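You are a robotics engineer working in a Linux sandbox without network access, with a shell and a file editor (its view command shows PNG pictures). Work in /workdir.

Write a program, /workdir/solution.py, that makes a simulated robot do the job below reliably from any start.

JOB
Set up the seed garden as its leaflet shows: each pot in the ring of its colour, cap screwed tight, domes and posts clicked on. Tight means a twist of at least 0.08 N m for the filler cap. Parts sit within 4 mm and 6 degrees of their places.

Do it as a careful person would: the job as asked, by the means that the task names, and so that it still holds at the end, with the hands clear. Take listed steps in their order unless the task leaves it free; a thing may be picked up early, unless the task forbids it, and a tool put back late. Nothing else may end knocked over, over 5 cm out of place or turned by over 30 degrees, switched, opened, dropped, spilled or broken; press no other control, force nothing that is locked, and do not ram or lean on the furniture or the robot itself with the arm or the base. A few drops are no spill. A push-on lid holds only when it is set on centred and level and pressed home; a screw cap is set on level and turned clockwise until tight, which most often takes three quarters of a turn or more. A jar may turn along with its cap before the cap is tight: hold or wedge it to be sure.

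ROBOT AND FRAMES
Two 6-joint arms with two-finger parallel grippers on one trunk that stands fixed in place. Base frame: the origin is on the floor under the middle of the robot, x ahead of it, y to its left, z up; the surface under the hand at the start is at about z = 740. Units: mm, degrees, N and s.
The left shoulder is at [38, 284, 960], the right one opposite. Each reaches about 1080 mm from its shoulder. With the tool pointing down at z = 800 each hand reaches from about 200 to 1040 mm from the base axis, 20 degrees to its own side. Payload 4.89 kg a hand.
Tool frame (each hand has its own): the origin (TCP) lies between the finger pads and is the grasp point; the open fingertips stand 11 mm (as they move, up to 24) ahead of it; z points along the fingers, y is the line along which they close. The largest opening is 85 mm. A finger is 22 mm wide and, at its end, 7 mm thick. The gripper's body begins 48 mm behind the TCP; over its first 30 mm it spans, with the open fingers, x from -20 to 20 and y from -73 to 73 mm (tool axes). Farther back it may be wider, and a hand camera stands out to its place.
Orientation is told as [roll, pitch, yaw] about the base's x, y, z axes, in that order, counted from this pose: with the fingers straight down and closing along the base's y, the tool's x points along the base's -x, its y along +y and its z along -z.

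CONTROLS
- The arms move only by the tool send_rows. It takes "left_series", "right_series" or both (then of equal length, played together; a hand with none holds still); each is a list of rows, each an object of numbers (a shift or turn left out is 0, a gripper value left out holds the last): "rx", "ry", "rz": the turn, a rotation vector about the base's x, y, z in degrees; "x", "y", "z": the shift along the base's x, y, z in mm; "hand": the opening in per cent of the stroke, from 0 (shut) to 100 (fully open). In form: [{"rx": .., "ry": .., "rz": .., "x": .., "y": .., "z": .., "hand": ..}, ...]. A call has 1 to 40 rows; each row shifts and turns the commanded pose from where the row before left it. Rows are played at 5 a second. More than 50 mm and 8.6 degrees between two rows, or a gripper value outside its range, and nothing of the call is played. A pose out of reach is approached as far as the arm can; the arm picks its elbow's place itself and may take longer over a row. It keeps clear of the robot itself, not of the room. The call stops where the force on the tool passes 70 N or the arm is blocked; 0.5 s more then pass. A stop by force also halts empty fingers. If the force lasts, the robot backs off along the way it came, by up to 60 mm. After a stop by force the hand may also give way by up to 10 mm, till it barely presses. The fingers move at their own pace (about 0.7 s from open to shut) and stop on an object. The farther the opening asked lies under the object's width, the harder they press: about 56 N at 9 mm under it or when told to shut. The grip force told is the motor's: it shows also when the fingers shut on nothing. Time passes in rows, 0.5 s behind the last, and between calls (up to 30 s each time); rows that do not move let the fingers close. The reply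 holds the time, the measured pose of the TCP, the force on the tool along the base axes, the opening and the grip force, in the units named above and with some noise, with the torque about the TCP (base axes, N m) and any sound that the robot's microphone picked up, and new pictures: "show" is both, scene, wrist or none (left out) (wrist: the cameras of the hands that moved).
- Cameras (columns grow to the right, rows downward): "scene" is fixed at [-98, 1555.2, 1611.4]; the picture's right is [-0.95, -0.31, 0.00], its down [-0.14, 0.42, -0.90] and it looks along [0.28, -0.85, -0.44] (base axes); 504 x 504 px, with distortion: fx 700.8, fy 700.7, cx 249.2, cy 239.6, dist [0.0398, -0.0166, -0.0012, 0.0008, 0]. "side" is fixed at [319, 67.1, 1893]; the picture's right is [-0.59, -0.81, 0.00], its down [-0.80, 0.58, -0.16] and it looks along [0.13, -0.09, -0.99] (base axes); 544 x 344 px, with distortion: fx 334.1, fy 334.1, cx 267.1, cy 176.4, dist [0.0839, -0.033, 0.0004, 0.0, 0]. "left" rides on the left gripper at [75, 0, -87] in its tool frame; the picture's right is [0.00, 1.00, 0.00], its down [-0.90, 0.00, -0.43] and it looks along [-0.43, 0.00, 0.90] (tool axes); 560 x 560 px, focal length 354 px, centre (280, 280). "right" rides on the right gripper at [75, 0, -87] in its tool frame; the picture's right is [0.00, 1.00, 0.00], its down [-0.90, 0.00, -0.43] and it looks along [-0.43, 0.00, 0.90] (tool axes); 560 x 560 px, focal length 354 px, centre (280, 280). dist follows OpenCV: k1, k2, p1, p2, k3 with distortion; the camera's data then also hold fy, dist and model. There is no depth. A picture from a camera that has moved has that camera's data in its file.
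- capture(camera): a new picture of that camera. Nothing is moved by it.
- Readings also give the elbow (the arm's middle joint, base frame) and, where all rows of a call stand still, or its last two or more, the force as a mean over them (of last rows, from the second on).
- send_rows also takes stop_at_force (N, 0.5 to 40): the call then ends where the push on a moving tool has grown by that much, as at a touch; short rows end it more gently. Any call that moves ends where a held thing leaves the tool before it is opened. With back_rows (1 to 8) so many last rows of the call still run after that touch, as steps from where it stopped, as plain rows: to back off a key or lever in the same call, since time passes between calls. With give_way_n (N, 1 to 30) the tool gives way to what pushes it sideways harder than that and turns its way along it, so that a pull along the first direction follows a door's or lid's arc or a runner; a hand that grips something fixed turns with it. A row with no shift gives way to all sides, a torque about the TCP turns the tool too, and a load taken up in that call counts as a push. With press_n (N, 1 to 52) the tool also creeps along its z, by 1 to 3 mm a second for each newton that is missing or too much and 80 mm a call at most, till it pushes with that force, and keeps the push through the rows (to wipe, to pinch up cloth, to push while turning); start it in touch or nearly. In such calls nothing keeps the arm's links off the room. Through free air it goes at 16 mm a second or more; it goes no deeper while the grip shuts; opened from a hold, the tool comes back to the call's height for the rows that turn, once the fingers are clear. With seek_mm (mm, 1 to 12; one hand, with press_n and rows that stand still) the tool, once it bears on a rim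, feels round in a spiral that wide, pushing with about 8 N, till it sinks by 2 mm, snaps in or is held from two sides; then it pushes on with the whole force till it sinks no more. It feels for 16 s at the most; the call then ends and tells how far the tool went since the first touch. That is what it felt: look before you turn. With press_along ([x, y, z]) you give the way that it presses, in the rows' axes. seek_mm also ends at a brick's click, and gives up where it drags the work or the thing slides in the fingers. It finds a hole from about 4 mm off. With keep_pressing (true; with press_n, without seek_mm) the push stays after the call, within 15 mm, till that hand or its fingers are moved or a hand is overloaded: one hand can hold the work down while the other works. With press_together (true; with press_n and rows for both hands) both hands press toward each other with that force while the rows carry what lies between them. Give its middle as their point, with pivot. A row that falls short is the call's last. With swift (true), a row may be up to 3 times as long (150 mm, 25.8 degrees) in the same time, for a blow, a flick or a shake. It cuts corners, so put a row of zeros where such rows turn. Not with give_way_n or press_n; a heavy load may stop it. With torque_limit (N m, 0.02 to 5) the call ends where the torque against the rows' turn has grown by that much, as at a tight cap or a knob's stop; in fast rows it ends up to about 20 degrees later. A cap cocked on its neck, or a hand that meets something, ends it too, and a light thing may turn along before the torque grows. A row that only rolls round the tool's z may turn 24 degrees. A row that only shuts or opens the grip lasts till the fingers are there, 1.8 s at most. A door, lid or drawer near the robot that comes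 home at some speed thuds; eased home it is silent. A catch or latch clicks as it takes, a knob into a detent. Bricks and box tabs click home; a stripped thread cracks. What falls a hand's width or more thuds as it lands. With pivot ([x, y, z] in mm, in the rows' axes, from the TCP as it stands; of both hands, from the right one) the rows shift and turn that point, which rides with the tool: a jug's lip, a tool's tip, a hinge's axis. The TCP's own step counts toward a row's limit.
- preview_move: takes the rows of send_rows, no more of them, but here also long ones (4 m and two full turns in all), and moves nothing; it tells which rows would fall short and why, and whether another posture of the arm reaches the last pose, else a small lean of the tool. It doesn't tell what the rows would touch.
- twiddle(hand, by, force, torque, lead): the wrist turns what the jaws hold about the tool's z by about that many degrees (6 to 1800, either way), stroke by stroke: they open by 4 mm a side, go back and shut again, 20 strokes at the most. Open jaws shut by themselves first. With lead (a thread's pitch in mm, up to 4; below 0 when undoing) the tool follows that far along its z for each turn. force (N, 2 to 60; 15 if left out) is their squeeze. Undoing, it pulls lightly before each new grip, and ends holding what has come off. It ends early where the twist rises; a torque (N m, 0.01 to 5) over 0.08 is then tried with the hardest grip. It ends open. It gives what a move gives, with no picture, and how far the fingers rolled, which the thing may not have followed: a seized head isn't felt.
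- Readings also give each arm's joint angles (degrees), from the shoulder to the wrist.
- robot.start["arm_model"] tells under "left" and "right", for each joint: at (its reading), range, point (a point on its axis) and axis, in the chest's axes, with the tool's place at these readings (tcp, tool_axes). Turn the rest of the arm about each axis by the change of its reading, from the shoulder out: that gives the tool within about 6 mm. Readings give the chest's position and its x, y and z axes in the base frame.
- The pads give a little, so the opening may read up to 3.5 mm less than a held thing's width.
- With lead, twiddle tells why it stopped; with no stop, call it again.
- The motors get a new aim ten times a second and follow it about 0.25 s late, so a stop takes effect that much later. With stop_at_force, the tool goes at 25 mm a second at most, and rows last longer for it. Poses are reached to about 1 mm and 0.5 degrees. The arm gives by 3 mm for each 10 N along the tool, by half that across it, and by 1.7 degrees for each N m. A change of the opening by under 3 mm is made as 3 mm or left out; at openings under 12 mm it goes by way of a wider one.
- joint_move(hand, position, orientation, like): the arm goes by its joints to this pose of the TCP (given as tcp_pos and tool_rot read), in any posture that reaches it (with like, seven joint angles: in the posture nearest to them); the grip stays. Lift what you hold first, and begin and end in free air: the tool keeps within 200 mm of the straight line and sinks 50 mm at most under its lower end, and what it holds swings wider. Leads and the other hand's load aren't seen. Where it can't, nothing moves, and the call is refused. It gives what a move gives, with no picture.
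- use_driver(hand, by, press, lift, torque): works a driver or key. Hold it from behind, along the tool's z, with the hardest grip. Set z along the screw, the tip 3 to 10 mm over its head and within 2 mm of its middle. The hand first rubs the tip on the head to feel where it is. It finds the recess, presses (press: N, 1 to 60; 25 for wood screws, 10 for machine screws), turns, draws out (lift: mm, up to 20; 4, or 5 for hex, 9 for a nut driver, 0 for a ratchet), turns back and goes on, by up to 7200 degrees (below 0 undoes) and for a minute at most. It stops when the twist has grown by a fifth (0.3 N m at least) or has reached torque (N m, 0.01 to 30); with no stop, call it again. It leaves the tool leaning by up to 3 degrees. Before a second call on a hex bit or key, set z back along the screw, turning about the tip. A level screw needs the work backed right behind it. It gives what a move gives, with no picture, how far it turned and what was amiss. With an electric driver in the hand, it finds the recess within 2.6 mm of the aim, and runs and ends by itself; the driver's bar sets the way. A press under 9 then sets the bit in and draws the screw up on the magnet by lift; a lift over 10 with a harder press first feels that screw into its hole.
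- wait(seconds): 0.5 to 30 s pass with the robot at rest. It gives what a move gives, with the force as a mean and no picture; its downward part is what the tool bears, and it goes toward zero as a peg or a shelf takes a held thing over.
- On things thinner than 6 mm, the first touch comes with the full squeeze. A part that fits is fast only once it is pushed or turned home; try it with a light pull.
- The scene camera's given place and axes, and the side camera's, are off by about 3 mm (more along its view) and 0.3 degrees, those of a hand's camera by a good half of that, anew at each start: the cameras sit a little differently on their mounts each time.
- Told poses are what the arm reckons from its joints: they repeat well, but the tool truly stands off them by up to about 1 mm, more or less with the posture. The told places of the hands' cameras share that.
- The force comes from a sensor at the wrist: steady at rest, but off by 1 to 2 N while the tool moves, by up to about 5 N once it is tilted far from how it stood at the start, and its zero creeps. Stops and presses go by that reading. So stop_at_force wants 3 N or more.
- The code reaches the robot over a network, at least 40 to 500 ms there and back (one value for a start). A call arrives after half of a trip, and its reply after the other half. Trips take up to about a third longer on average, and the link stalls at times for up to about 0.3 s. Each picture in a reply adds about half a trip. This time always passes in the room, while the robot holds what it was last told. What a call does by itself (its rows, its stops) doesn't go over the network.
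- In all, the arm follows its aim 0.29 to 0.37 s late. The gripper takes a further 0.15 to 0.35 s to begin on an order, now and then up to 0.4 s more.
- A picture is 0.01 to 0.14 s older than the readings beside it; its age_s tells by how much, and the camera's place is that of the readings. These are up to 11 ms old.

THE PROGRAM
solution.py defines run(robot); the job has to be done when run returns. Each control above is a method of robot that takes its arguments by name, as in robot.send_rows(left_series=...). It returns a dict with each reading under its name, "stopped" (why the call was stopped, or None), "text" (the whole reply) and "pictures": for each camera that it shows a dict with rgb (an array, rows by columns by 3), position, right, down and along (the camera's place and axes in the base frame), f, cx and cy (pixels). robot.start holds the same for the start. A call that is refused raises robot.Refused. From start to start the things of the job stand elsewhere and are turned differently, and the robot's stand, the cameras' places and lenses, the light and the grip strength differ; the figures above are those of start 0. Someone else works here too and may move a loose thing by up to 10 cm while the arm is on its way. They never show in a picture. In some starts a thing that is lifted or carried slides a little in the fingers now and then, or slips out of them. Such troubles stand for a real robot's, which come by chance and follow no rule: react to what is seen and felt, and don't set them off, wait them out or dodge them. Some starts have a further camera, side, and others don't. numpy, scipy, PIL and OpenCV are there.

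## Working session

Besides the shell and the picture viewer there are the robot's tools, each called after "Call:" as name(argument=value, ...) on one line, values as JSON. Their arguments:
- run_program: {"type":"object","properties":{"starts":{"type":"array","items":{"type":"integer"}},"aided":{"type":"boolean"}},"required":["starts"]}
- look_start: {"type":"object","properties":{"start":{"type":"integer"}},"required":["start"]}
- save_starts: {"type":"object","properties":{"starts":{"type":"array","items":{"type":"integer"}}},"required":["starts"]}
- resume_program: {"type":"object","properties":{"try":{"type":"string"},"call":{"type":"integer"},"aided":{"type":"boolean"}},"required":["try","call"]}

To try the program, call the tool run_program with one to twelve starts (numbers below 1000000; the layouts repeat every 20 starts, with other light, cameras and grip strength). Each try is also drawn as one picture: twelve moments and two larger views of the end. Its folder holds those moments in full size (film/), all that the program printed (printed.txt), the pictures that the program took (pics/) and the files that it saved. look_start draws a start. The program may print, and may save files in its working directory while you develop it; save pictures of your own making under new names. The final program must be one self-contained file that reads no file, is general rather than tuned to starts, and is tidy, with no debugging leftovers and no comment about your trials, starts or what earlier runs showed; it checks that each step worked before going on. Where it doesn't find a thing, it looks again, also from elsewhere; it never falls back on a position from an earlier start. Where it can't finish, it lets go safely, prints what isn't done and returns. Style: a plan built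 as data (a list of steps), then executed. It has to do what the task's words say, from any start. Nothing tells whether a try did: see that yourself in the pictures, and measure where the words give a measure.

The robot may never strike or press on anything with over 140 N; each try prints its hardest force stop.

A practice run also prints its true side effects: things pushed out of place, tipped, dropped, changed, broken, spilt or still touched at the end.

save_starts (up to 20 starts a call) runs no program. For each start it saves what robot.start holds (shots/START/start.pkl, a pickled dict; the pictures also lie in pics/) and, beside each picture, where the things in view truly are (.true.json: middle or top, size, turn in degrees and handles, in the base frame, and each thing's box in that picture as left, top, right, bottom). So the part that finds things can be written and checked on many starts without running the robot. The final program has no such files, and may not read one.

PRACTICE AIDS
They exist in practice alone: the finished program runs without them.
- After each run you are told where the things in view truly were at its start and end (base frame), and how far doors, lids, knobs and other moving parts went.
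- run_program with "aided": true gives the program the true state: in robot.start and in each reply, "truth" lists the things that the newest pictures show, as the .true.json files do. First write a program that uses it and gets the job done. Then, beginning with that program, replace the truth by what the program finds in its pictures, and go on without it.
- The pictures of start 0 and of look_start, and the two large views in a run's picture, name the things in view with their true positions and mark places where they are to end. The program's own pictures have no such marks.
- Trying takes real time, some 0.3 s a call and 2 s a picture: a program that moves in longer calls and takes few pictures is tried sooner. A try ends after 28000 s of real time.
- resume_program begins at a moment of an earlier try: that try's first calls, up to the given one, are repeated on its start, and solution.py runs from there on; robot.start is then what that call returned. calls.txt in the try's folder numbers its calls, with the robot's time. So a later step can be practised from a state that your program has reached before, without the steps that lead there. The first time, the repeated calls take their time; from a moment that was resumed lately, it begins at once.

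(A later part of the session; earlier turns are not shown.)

Call:
run_program(starts=[1])

```text
start 1: the program ran to its end; ended at 435 s after 108 calls; force stops 0; side effects: sowing deck is still touched; picture: runs/013_start1/film.png
truly, at the start (base frame, mm): garden tank middle [485.0, 52.0, 787.0], turned -92.0 degrees; level float middle [546.0, 279.0, 790.0], turned -92.0 degrees; grow deck middle [435.0, 399.0, 765.0], turned -2.0 degrees; green net pot middle [456.0, -182.0, 780.0], turned -92.0 degrees; seed sponge middle [302.0, -247.0, 783.0], turned -92.0 degrees; purple net pot middle [304.0, -177.0, 780.0], turned -92.0 degrees; seed sponge middle [378.0, -250.0, 783.0], turned -92.0 degrees; yellow net pot middle [532.0, -184.0, 780.0], turned -92.0 degrees; seed sponge middle [454.0, -252.0, 783.0], turned -92.0 degrees; orange net pot middle [380.0, -180.0, 780.0], turned -92.0 degrees; seed sponge middle [530.0, -254.0, 783.0], turned -92.0 degrees; lamp bar middle [335.0, 57.0, 757.0], turned -92.0 degrees; filler cap middle [326.0, 285.0, 758.0], turned -92.0 degrees; sprouting dome middle [300.0, -317.0, 765.0], turned -92.0 degrees; sprouting dome middle [376.0, -319.0, 765.0], turned -92.0 degrees; sprouting dome middle [452.0, -322.0, 765.0], turned -92.0 degrees
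truly, at the end (base frame, mm): garden tank middle [485.0, 52.0, 787.0], turned -92.0 degrees; level float middle [521.0, 117.0, 812.0], turned -48.0 degrees; grow deck middle [401.0, 490.0, 1058.0], turned 0.0 degrees; green net pot middle [456.0, -182.0, 780.0], turned -92.0 degrees; seed sponge middle [302.0, -247.0, 783.0], turned -92.0 degrees; purple net pot middle [304.0, -177.0, 780.0], turned -92.0 degrees; seed sponge middle [378.0, -250.0, 783.0], turned -92.0 degrees; yellow net pot middle [532.0, -184.0, 780.0], turned -92.0 degrees; seed sponge middle [454.0, -252.0, 783.0], turned -92.0 degrees; orange net pot middle [380.0, -180.0, 780.0], turned -92.0 degrees; seed sponge middle [530.0, -254.0, 783.0], turned -92.0 degrees; lamp bar middle [335.0, 57.0, 757.0], turned -92.0 degrees; filler cap middle [326.0, 285.0, 758.0], turned -92.0 degrees; sprouting dome middle [300.0, -317.0, 765.0], turned -92.0 degrees; sprouting dome middle [376.0, -319.0, 765.0], turned -92.0 degrees; sprouting dome middle [452.0, -322.0, 765.0], turned -92.0 degrees
deck: the tank is nowhere to be seen
deck: the tank is nowhere to be seen
deck: the tank is nowhere to be seen
deck: the tank is nowhere to be seen
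deck: the tank is nowhere to be seen
```

```bash
cd /workdir && wc -l src/*.py && cat src/p1_vision.py
```

```text
  109 src/hooks.py
  548 src/p1_vision.py
  128 src/p2_arm.py
  298 src/p3_bench.py
  177 src/p4_job.py
 1260 total
"""Sets up the seed garden as its leaflet shows.

Each part is found with a hand's camera by fitting its drawn shape to the edges in the
picture.  It is measured again in the fingers just over its place, set in by feel, and
checked in a new picture before the next step of PLAN begins.
Lengths are in mm, angles in degrees; a pose is a 4 x 4 matrix.
"""
from dataclasses import dataclass, field, replace
from functools import cached_property

import cv2
import numpy as np
from scipy.spatial.transform import Rotation


# ---------------------------------------------------------------------------- poses

def shift(x=0.0, y=0.0, z=0.0):
    pose = np.eye(4)
    pose[:3, 3] = x, y, z
    return pose


def turn(x=0.0, y=0.0, z=0.0):
    """The turn by a rotation vector."""
    pose = np.eye(4)
    pose[:3, :3] = Rotation.from_rotvec([x, y, z], degrees=True).as_matrix()
    return pose


def inverse(pose):
    return np.linalg.inv(pose)


def carry(pose, points):
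    return np.asarray(points, float) @ pose[:3, :3].T + pose[:3, 3]


def origin(pose):
    return pose[:3, 3].copy()


def moved_to(pose, point):
    return shift(*(point - origin(pose))) @ pose


def heading(pose):
    return float(np.degrees(np.arctan2(pose[1, 0], pose[0, 0])))


def lean(pose):
    return float(np.degrees(np.arccos(np.clip(pose[2, 2], -1, 1))))


def turn_between(first, second):
    """The rotation vector, in base axes, that takes the first pose's axes to the second's."""
    return Rotation.from_matrix(second[:3, :3] @ first[:3, :3].T).as_rotvec(degrees=True)


def length(vector):
    return float(np.linalg.norm(vector))


def unit(vectors):
    return vectors / np.maximum(np.linalg.norm(vectors, axis=-1, keepdims=True), 1e-9)


def spread(first, last):
    return np.linspace(first, last, int(abs(last - first) / 8) + 2)


# ---------------------------------------------------------------------------- shapes
# An edge yields sample points with their tangents and the way out of the surface that it
# bounds.  Its cue tells that surface from its surroundings: a colour, "light", "dark" or "any".

@dataclass
class Rim:
    """A level circle; half is +1 for the arc that faces the eye, -1 for the far one."""
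    z: float
    radius: float
    cue: str
    half: int = 0
    centre: tuple = (0, 0)

    def sample(self, eye):
        angle = np.linspace(0, 2 * np.pi, int(np.clip(2.2 * self.radius, 12, 40)), endpoint=False)
        out = np.c_[np.cos(angle), np.sin(angle), 0 * angle]
        points = np.array([*self.centre, self.z]) + self.radius * out
        facing = np.sum(unit(eye - points) * out, axis=1)
        keep = facing * self.half >= (0.08 if self.half > 0 else 0)
        if eye[2] < self.z:
            out = 0.2 * out + [0, 0, -1 if self.half > 0 and self.z < 5 else 1]
        return points[keep], np.cross([0, 0, 1], out)[keep], out[keep]


@dataclass
class Flank:
    """The two outlines of a cone from radius r0 at z0 to radius r1 at z1."""
    z0: float
    r0: float
    z1: float
    r1: float
    cue: str
    centre: tuple = (0, 0)

    def sample(self, eye):
        to_eye = eye[:2] - self.centre
        slope = (self.r1 - self.r0) / (self.z1 - self.z0)
        cosine = (self.r0 + slope * (eye[2] - self.z0)) / max(length(to_eye), 1e-6)
        if abs(cosine) > 0.9:
            return np.zeros((3, 0, 3))
        z = np.linspace(self.z0, self.z1, int(np.clip((self.z1 - self.z0) / 3, 3, 24)))
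        angle = np.arctan2(to_eye[1], to_eye[0]) + np.repeat([1, -1], len(z)) * np.arccos(cosine)
        out = np.c_[np.cos(angle), np.sin(angle), 0 * angle]
        z = np.tile(z, 2)[:, None]
        points = np.array([*self.centre, 0]) + (self.r0 + slope * (z - self.z0)) * out + z * [0, 0, 1]
        return points, slope * out + [0, 0, 1], out


@dataclass
class Frame:
    """The straight sides of a level rectangle, without its round corners."""
    z: float
    half_x: float
    half_y: float
    corner: float
    cue: str
    centre: tuple = (0, 0)

    def sample(self, eye):
        points, outs = [], []
        for out in np.array([[1, 0, 0], [-1, 0, 0], [0, 1, 0], [0, -1, 0]]):
            reach, span = (self.half_x, self.half_y) if out[0] else (self.half_y, self.half_x)
            along = np.linspace(-1, 1, int(np.clip(span / 4, 5, 26)))[:, None] * (span - self.corner)
            points.append(np.array([*self.centre, self.z]) + reach * out + along * np.cross([0, 0, 1], out))
            outs.append(np.tile(out, (len(along), 1)))
        outs = np.concatenate(outs).astype(float)
        return np.concatenate(points), np.cross([0, 0, 1], outs), outs


@dataclass
class Cone:
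    z0: float
    r0: float
    z1: float
    r1: float
    centre: tuple = (0, 0)

    def gap(self, points):
        """How far the points lie outside; below zero inside."""
        z = points[..., 2]
        radius = np.interp(z, [self.z0, self.z1], [self.r0, self.r1])
        aside = np.linalg.norm(points[..., :2] - self.centre, axis=-1) - radius
        return np.maximum(aside, np.maximum(self.z0 - z, z - self.z1))

    def points(self):
        z, angle = np.meshgrid(spread(self.z0, self.z1), np.radians(np.arange(0, 360, 15)))
        radius = np.interp(z, [self.z0, self.z1], [self.r0, self.r1])
        return np.stack([radius * np.cos(angle), radius * np.sin(angle), z], -1).reshape(-1, 3) + [*self.centre, 0]


@dataclass
class Box:
    x: tuple
    y: tuple
    z: tuple

    def gap(self, points):
        low, high = np.sort([self.x, self.y, self.z]).T
        return np.max(np.maximum(low - points, points - high), axis=-1)

    def points(self):
        return np.stack(np.meshgrid(spread(*self.x), spread(*self.y), spread(*self.z)), -1).reshape(-1, 3)


@dataclass
class Shape:
    """Edges to look for and solids that hide or hinder, with the origin under the middle."""
    name: str
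    height: float
    radius: float
    edges: list
    solids: list
    round: bool = True
    flat: float = 1.0    # the share of its width along y that a grip leaves it

    @cached_property
    def points(self):
        return np.concatenate([solid.points() for solid in self.solids])

    def outline(self, eye):
        parts = [edge.sample(eye) for edge in self.edges]
        cues = np.repeat([edge.cue for edge in self.edges], [len(part[0]) for part in parts])
        return (*(np.concatenate([part[i] for part in parts]) * [1, self.flat, 1] for i in range(3)), cues)


RING_COLOURS = ("green", "purple", "yellow", "orange")
RINGS = dict(zip(RING_COLOURS, [(-99, -20), (-33, -20), (33, -20), (99, -20)]))
SLEEVE, NECK, HANDLE = (-66, 34), (66, 34), (0, 31)
PEGS = [(157, -20), (-157, -20)]

TANK = Shape("tank", 75, 175, [
    Frame(74.5, 139.6, 59.7, 16, "light"), Frame(74.5, 136.6, 56.7, 14, "dark"),
    Frame(74.5, 139.6, 59.7, 16, "sage"), Frame(2, 140, 60, 16, "sage"),
    Rim(33.3, 17.3, "light", 0, SLEEVE), Rim(33.3, 13.9, "dark", 0, SLEEVE),
    *[Frame(29, 14.5, 14.7, 4, "light", (np.sign(x) * 156.5, y)) for x, y in PEGS],
    *[Frame(29, 14.5, 14.7, 4, "sage", (np.sign(x) * 156.5, y)) for x, y in PEGS]],
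    [*[Box((-140, 140), (side * 57, side * 60), (0, 75)) for side in (1, -1)],
     *[Box((side * 137, side * 140), (-60, 60), (0, 75)) for side in (1, -1)],
     Cone(0, 17.3, 22, 17.3, SLEEVE)], round=False)

LUG = Shape("lug", 43, 21, [
    Frame(29.3, 14.7, 14.7, 4, "sage"), Frame(29.3, 14.7, 14.7, 4, "light"),
    *2 * [Rim(42.3, 3.7, "any"), Rim(29.5, 4, "any", 1)]],
    [Box((-14.7, 14.7), (-14.7, 14.7), (0, 29)), Cone(29, 3.7, 42, 3.7)])

RACK = Shape("rack", 22, 42, [], [Box((-19, 19), (-38, 38), (0, 22))])

DECK = Shape("deck", 10.5, 155, [
    *[Rim(10.5, 25.4, colour, 0, ring) for colour, ring in RINGS.items()],
    Frame(10.4, 143.1, 63.1, 18, "light"), Rim(10.5, 7.4, "dark", 0, SLEEVE), Rim(21.5, 10.2, "dark", 0, NECK)],
    [Box((-143, 143), (-63, 63), (7.5, 10.5)), Box((-136, 136), (-56, 56), (0, 7.5)),
     Box((-28, 28), (25, 37), (10.5, 31)), Cone(10.5, 14, 21.5, 14, NECK)], round=False)

BAR = Shape("lamp bar", 14, 172, [
    Frame(14, 120.1, 10, 2, "sage"), Frame(13.9, 171.1, 20, 10, "light"),
    *[Rim(14, 4.8, "dark", 0, (x, 0)) for x, _ in PEGS]],
    [Box((-171, 171), (-20, 20), (0, 14))], round=False)

FLOAT = Shape("float", 79, 13, [
    Rim(77.3, 5, "red", -1), Flank(69, 5, 76, 5, "red"), Rim(68, 5, "red", 1), Flank(24, 5, 65, 5, "any"),
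    Rim(18.5, 13.1, "light"), Flank(3, 13.1, 16, 13.1, "any"), Rim(1, 13.1, "any", 1)],
    [Cone(0, 13, 18.5, 13), Cone(18.5, 5, 79, 5)])

CAP = Shape("cap", 15.5, 17, [
    Rim(14.8, 16.9, "sage", -1), Rim(14.8, 16.9, "light", 1), Rim(0, 16.8, "any", 1)],
    [Cone(0, 17, 15, 17)])

SEATED_POT = Shape("pot", 59.3, 21, [
    *2 * [Rim(58.7, 13.9, "dark")], Rim(59.3, 17.2, "light", 1), Rim(53.3, 20.7, "light", 1)],
    [Cone(0, 12.2, 41, 16), Cone(41, 20.8, 53.3, 20.8), Cone(53.3, 17.2, 59.3, 17.2)])
POTS = {colour: replace(SEATED_POT, name=colour + " pot", edges=[
    Rim(58.3, 13.3, "dark"), Rim(59.3, 17.2, "light", 1), Rim(53.3, 20.7, "light", 1), Rim(59.3, 17.2, colour, -1),
    Rim(53.3, 20.8, colour, -1), Flank(42, 20.8, 52, 20.8, colour)]) for colour in RING_COLOURS}
BARE_POTS = {colour: replace(pot, edges=[*pot.edges, Flank(3, 12.5, 40, 15.9, colour), Rim(0.3, 12.1, colour, 1)])
             for colour, pot in POTS.items()}

SPONGE = Shape("sponge", 65.5, 12.5, [
    Rim(65.2, 12.4, "brown", -1), Rim(65.2, 12.4, "light", 1), Rim(65.4, 2.8, "dark"), Flank(26, 10, 63, 12.3, "brown")],
    [Cone(0, 8.4, 65.2, 12.4)])
BARE_SPONGE = replace(SPONGE, edges=[*SPONGE.edges, Flank(3, 8.6, 24, 9.9, "brown"), Rim(0.5, 8.1, "brown", 1)])
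HELD_SPONGE = replace(SPONGE, flat=0.86, edges=[
    Rim(65.2, 12.4, "dark", -1), Flank(3, 8.6, 52, 11.6, "any"), Rim(0.5, 8.1, "any", 1)])

DOME = Shape("dome", 31, 20.6, [
    Rim(26, 20, "blue", -1), Flank(2, 20.6, 24, 20.5, "blue"), Rim(0.5, 20.7, "blue", 1)],
    [Cone(0, 20.5, 26, 20.3), Cone(26, 20, 30, 8)])

POST = Shape("post", 156, 7.5, [
    Rim(154.4, 3.9, "dark", -1), Flank(142, 3.9, 153, 3.9, "dark"), Rim(140, 3.9, "dark", 1),
    Rim(140, 7.2, "light"), Flank(12, 7.45, 137, 7.45, "any"), Rim(0, 7.45, "any", 1)],
    [Cone(0, 7.5, 140, 7.5), Cone(140, 3.9, 155, 3.9)])


def fingertips(opening):
    """How far the fingertips stand ahead of the TCP."""
    return 24.0 - 13.0 * (max(opening - 10, 0) / 75) ** 2


def gripper(opening):
    """The hand's solids in the tool frame."""
    tip, half = fingertips(opening), opening / 2
    solids = [Box((-20, 20), (-40, 40), (-80, -48)), Cone(-300, 52, -70, 40), Cone(-300, 28, -64, 24, (72, 0))]
    for side in (1, -1):
        solids += [Box((-11, 11), (side * half, side * (half + 7)), (tip - 38, tip)),
                   Box((-8, 8), (side * half, side * (half + 13)), (tip - 38, tip - 6)),
                   Box((-18, 18), (side * (half + 1), side * (half + 20)), (-60, tip - 38)),
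                   Box((-14, 14), (side * half, side * (half / 2 + 52)), (-80, tip - 38))]
    return solids


@dataclass(eq=False)
class Thing:
    shape: Shape
    pose: np.ndarray
    score: float = 0.0

    def gap(self, points):
        local = carry(inverse(self.pose), points) / [1, self.shape.flat, 1]
        return np.min([solid.gap(local) for solid in self.shape.solids], axis=0)

    @property
    def points(self):
        return carry(self.pose, self.shape.points)


# ---------------------------------------------------------------------------- pictures
# Colour: hue, hue tolerance, least saturation, most saturation, least value, most value.
COLOURS = {
    "sage": (143, 24, 0.08, 0.42, 0.12, 2), "red": (1, 9, 0.42, 2, 0.2, 2),
    "green": (121, 14, 0.24, 2, 0.05, 2), "purple": (264, 16, 0.22, 2, 0.05, 2),
    "yellow": (46, 9, 0.36, 2, 0.12, 2), "orange": (19, 11, 0.45, 2, 0.12, 2),
    "brown": (24, 7, 0.3, 0.7, 0.05, 0.62), "blue": (203, 13, 0.11, 0.5, 0.3, 2)}


def white_of(rgb):
    """The camera's colour cast, from the picture's light and nearly grey parts."""
    pixels = rgb[::4, ::4].reshape(-1, 3).astype(float)
    top = pixels.max(axis=1)
    pixels = pixels[(top < 245) & (top > 90) & (np.ptp(pixels, axis=1) < 0.22 * top)]
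    if len(pixels) < 200:
        return np.ones(3)
    pixels = pixels[pixels.sum(axis=1) >= np.median(pixels.sum(axis=1))]
    return np.median(pixels / pixels.mean(axis=1, keepdims=True), axis=0)


def read(image, pixels):
    """The image's values at the pixels, interpolated."""
    flat = np.clip(np.nan_to_num(pixels.reshape(-1, 2)), 0, np.array(image.shape[1::-1]) - 1.001)
    column, row = flat.astype(int).T
    right, down = (flat % 1).T.reshape(2, -1, *[1] * (image.ndim - 2))
    values = ((image[row, column] * (1 - right) + image[row, column + 1] * right) * (1 - down)
              + (image[row + 1, column] * (1 - right) + image[row + 1, column + 1] * right) * down)
    return values.reshape(pixels.shape[:-1] + image.shape[2:])


@dataclass(eq=False)
class Lens:
    """What is learnt about one hand's camera: its colour cast and how it sits on its mount."""
    white: np.ndarray
    mount: np.ndarray = field(default_factory=lambda: np.eye(4))


class View:
    """A picture of a hand's camera, with the hand's pose and opening at that time."""

    def __init__(self, picture, lens, tool, opening, bias=0):
        self.lens, self.tool, self.opening = lens, tool, opening
        self.told = shift(*np.add(picture["position"], bias))
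        axes = np.array([picture["right"], picture["down"], picture["along"]], float).T
        self.told[:3, :3] = Rotation.from_matrix(axes).as_matrix()
        self.focal, self.middle = picture["f"], np.array([picture["cx"], picture["cy"]]) - 0.5
        self.rgb = cv2.GaussianBlur((picture["rgb"] / lens.white / 255).astype(np.float32), (0, 0), 0.7)
        self.maps = {}

    @property
    def pose(self):
        return self.told @ self.lens.mount

    def project(self, points):
        local = carry(inverse(self.pose), points)
        return self.focal * local[..., :2] / np.maximum(local[..., 2:], 1.0) + self.middle

    def project_edges(self, points, tangents, outs):
        """The pixels of edge points, and the edges' outward normals in the picture."""
        pixels = self.project(points)
        normals = unit(self.project(points + 0.05 * tangents) - pixels)[..., ::-1] * [1, -1]
        outward = np.sum(normals * (self.project(points + 0.05 * outs) - pixels), axis=-1, keepdims=True)
        return pixels, np.where(outward < 0, -normals, normals)

    @cached_property
    def free(self):
        """One where the picture shows the room, zero on its border and round the gripper."""
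        mask = np.zeros(self.rgb.shape[:2], np.uint8)
        mask[2:-2, 2:-2] = 1
        for box in gripper(self.opening):
            if isinstance(box, Box):
                corners = [(x, y, z) for x in box.x for y in box.y for z in box.z]
                hull = cv2.convexHull(self.project(carry(self.tool, corners)).astype(np.int32))
                cv2.fillConvexPoly(mask, hull, 0)
        return cv2.erode(mask, np.ones((9, 9), np.uint8)).astype(np.float32)

    def map(self, cue, blur=0.0):
        """How much each pixel is of a colour, or for the other cues its brightness."""
        cue = cue if cue in COLOURS else "light"
        if (cue, blur) not in self.maps:
            if blur:
                image = cv2.GaussianBlur(self.map(cue), (0, 0), blur)
            elif cue == "light":
                image = self.rgb.mean(axis=2)
            else:
                hue, saturation, value = cv2.split(cv2.cvtColor(self.rgb, cv2.COLOR_RGB2HSV))
                middle, tolerance, s_low, s_high, v_low, v_high = COLOURS[cue]
                margins = [(tolerance - np.abs((hue - middle + 180) % 360 - 180)) / 4,
                           (saturation - s_low) / (0.3 * s_low), (s_high - saturation) / 0.1,
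                           (value - v_low) / 0.06, (v_high - value) / 0.1]
                image = np.clip(0.5 + np.min(margins, axis=0), 0, 1).astype(np.float32)
            self.maps[cue, blur] = image
        return self.maps[cue, blur]

    def agreement(self, pixels, normals, cues, reach, blur=0.0):
        """How well the two sides of each edge point bear out its cue, from -1 to 1.

        The edge points run along the first axis."""
        result = np.zeros(pixels.shape[:-1])
        for cue in set(cues):
            chosen = cues == cue
            inside, outside = (read(self.map(cue, blur), pixels[chosen] + side * reach * normals[chosen])
                               for side in (-1, 1))
            step = inside - outside
            if cue not in COLOURS:
                step = step / (0.02 + 0.08 * (inside + outside))
                step = {"light": step, "dark": -step, "any": np.abs(step)}[cue]
            result[chosen] = np.clip(step, -1, 1)
        return result

    def find_edges(self, pixels, normals, cues, reach):
        """For each edge point the offset along its normal to the likeliest edge, and that edge's quality."""
        offsets = np.arange(-reach - 1, reach + 1.01, 0.5)
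        line = pixels[:, None] + offsets[:, None] * normals[:, None]
        sideways = normals[:, None, ::-1] * [1, -1]
        profile = sum(read(self.rgb, line + step * sideways) for step in (-1, 0, 1)) / 3
        slope = np.linalg.norm(profile[:, 2:] - profile[:, :-2], axis=2)
        before, here, after = slope[:, :-2], slope[:, 1:-1], slope[:, 2:]
        offsets, line = offsets[2:-2], line[:, 2:-2]
        quality = np.clip(2 * self.agreement(line, np.broadcast_to(normals[:, None], line.shape), cues, 2.0), 0, 1)
        quality *= np.clip(here / 0.02 - 0.5, 0, 1) * ((here >= before) & (here > after))
        best = np.argmax(quality * np.sqrt(here) * np.exp(-(offsets / reach) ** 2), axis=1)
        pick = np.arange(len(best)), best
        fine = 0.25 * (before - after)[pick] / np.minimum((before - 2 * here + after)[pick], -1e-6)
        return offsets[best] + np.clip(fine, -0.25, 0.25), quality[pick]


# ---------------------------------------------------------------------------- finding and measuring

def visible_outline(shape, pose, view, others):
    """The edge points, in the base frame, that neither the thing itself nor anything else hides."""
    eye = origin(view.pose)
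    points, tangents, outs, cues = shape.outline(carry(inverse(pose), eye))
    points, tangents, outs = carry(pose, points), tangents @ pose[:3, :3].T, outs @ pose[:3, :3].T
    rays = points[:, None] + np.arange(2.5, 190, 2.5)[:, None] * unit(eye - points)[:, None]
    seen = read(view.free, view.project(points)) > 0.99
    seen &= Thing(shape, pose).gap(rays).min(axis=1) > -0.6
    for other in others:
        if length((origin(other.pose) - origin(pose))[:2]) < shape.radius + other.shape.radius + 160:
            seen[seen] &= other.gap(rays[seen]).min(axis=1, initial=1) > -0.3
    return points[seen], tangents[seen], outs[seen], cues[seen]


def rate(shape, pose, views, others=()):
    """The share of the visible outline that the pictures bear out.

    Little outline earns little, and so does a thing of the wrong colour."""
    found, coloured = [], []
    for view in views:
        points, tangents, outs, cues = visible_outline(shape, pose, view, others)
        if len(points):
            pixels, normals = view.project_edges(points, tangents, outs)
            offsets, quality = view.find_edges(pixels, normals, cues, 2.5)
            found.extend(quality * np.exp(-(offsets / 1.3) ** 4))
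            for colour in COLOURS.keys() & set(cues):
                coloured.extend(read(view.map(colour), (pixels - 2 * normals)[cues == colour]))
    share = sum(found) / max(len(found), 20 if shape.round else 70)
    return float(min(share, 0.25 + np.mean(coloured)) if len(coloured) > 10 else share)


def fit(shape, pose, views, slack, others=(), frame=None, reaches=(6, 4, 3, 2, 2), mount_slack=None):
    """Moves a shape from its guessed pose onto the edges in the pictures.

    slack: how far it may shift and turn along and about the axes of frame (by default the base's
    axes at the shape's origin).  With mount_slack the camera's mount is fitted along with it."""
    frame = shift(*origin(pose)) if frame is None else frame
    scale = np.r_[slack, mount_slack if mount_slack else np.zeros(6)].astype(float)
    guess, lens, mount, change = pose, views[0].lens, views[0].lens.mount, np.zeros(12)
    for reach in reaches:
        rows, misses, weights = [], [], []
        for view in views:
            points, tangents, outs, cues = visible_outline(shape, pose, view, others)
            if not len(points):
                continue
            pixels, normals = view.project_edges(points, tangents, outs)
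            offsets, quality = view.find_edges(pixels, normals, cues, reach)
            local = carry(inverse(view.pose), points)
            push = np.c_[normals, -np.sum(normals * local[:, :2], axis=1) / local[:, 2]] * view.focal / local[:, 2:]
            in_frame = push @ view.pose[:3, :3].T @ frame[:3, :3]
            arm = carry(inverse(frame), points)
            rows.append(scale * np.c_[in_frame, np.radians(np.cross(arm, in_frame)),
                                      -push, -np.radians(np.cross(local, push))])
            misses.append(offsets)
            weights.append(quality)
        if not rows:
            break
        rows, misses, weights = (np.concatenate(part) for part in (rows, misses, weights))
        step = np.zeros(12)
        for tolerance in np.geomspace(reach, max(reach / 5, 0.45), 6):
            weight = weights / (1 + ((misses - rows @ step) / tolerance) ** 2) ** 1.5
            step = np.linalg.solve(rows.T @ (weight[:, None] * rows) + np.eye(12), rows.T @ (weight * misses) - change)
        change += step
        amount = change * scale
        pose = frame @ shift(*amount[:3]) @ turn(*amount[3:6]) @ inverse(frame) @ guess
        if mount_slack:
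            lens.mount = mount @ shift(*amount[6:9]) @ turn(*amount[9:])
    return Thing(shape, pose, rate(shape, pose, views, others))


def rough_scores(shape, pose, shifts, view, step):
    """How well the picture suits the shape at pose plus each of the shifts, to within step."""
    eye = origin(view.pose)
    points, tangents, outs, cues = shape.outline(carry(inverse(pose), eye))
    if not shape.round:
        points, tangents, outs, cues = points[::3], tangents[::3], outs[::3], cues[::3]
    axes, points = pose[:3, :3].T, carry(pose, points)
    _, normals = view.project_edges(points, tangents @ axes, outs @ axes)
    pixels = view.project(points[:, None] + shifts)
    reach = max(1.5, round(0.7 * step * view.focal / length(eye - origin(pose))))
    agreement = view.agreement(pixels, np.broadcast_to(normals[:, None], pixels.shape), cues, reach, reach / 2)
    weights = np.where(cues == "any", 0.6, 1.0)
    return weights @ (np.maximum(agreement, -0.3) * read(view.free, pixels)) / weights.sum()


def square(half, step):
    ticks = np.arange(-half, half + 1e-6, step)
    return np.stack([*np.meshgrid(ticks, ticks), np.zeros((len(ticks),) * 2)], axis=-1).reshape(-1, 3)


LEVEL_SLACK = (8, 8, 0.7, 0, 0, 4)


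def search(shape, view, centre, half, others=(), attitude=np.eye(4), turns=(0,), most=6):
    """Things of this shape with their origin at centre's height and within half of it, the best first.

    They are looked for in the attitude turned about the vertical by each of turns."""
    step, tile = (2.5, 20) if shape.round else (9, 72)
    tile = min(tile, step * np.ceil(half / step))
    tiles = int(np.ceil((half - tile) / (2 * tile)))
    shifts, seeds = square(tile, step), []
    colours = [edge.cue for edge in shape.edges if edge.cue in COLOURS]
    for place in centre + square(2 * tile * tiles, 2 * tile):
        around = view.project(place + square(tile + shape.radius, step) + [0, 0, 0.9 * shape.height * attitude[2, 2]])
        showing = read(view.free, around) * (read(view.map(colours[0], 2), around) if colours else 1)
        if showing.max() > 0.3:
            for angle in turns:
                pose = shift(*place) @ turn(z=angle) @ attitude
                scores = rough_scores(shape, pose, shifts, view, step)
                seeds.append((scores.max(), shift(*shifts[scores.argmax()]) @ pose))
    tried, found = [], []
    for _, pose in sorted(seeds, key=lambda seed: -seed[0]):
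        if len(tried) < most and all(length(origin(pose) - origin(other)) > 12
                                     or length(turn_between(pose, other)) > 20 for other in tried):
            tried.append(pose)
            if len(turns) > 1:
                shifts = square(step, step / 3)
                options = [moved_to(turn(z=angle) @ pose, origin(pose)) for angle in np.linspace(-4, 4, 9)]
                scores = np.array([rough_scores(shape, option, shifts, view, 3) for option in options])
                best = np.unravel_index(scores.argmax(), scores.shape)
                pose = shift(*shifts[best[1]]) @ options[best[0]]
            found.append(fit(shape, pose, [view], LEVEL_SLACK, others, reaches=(4, 3, 2, 2)))
    return sorted(found, key=lambda thing: -thing.score)
```

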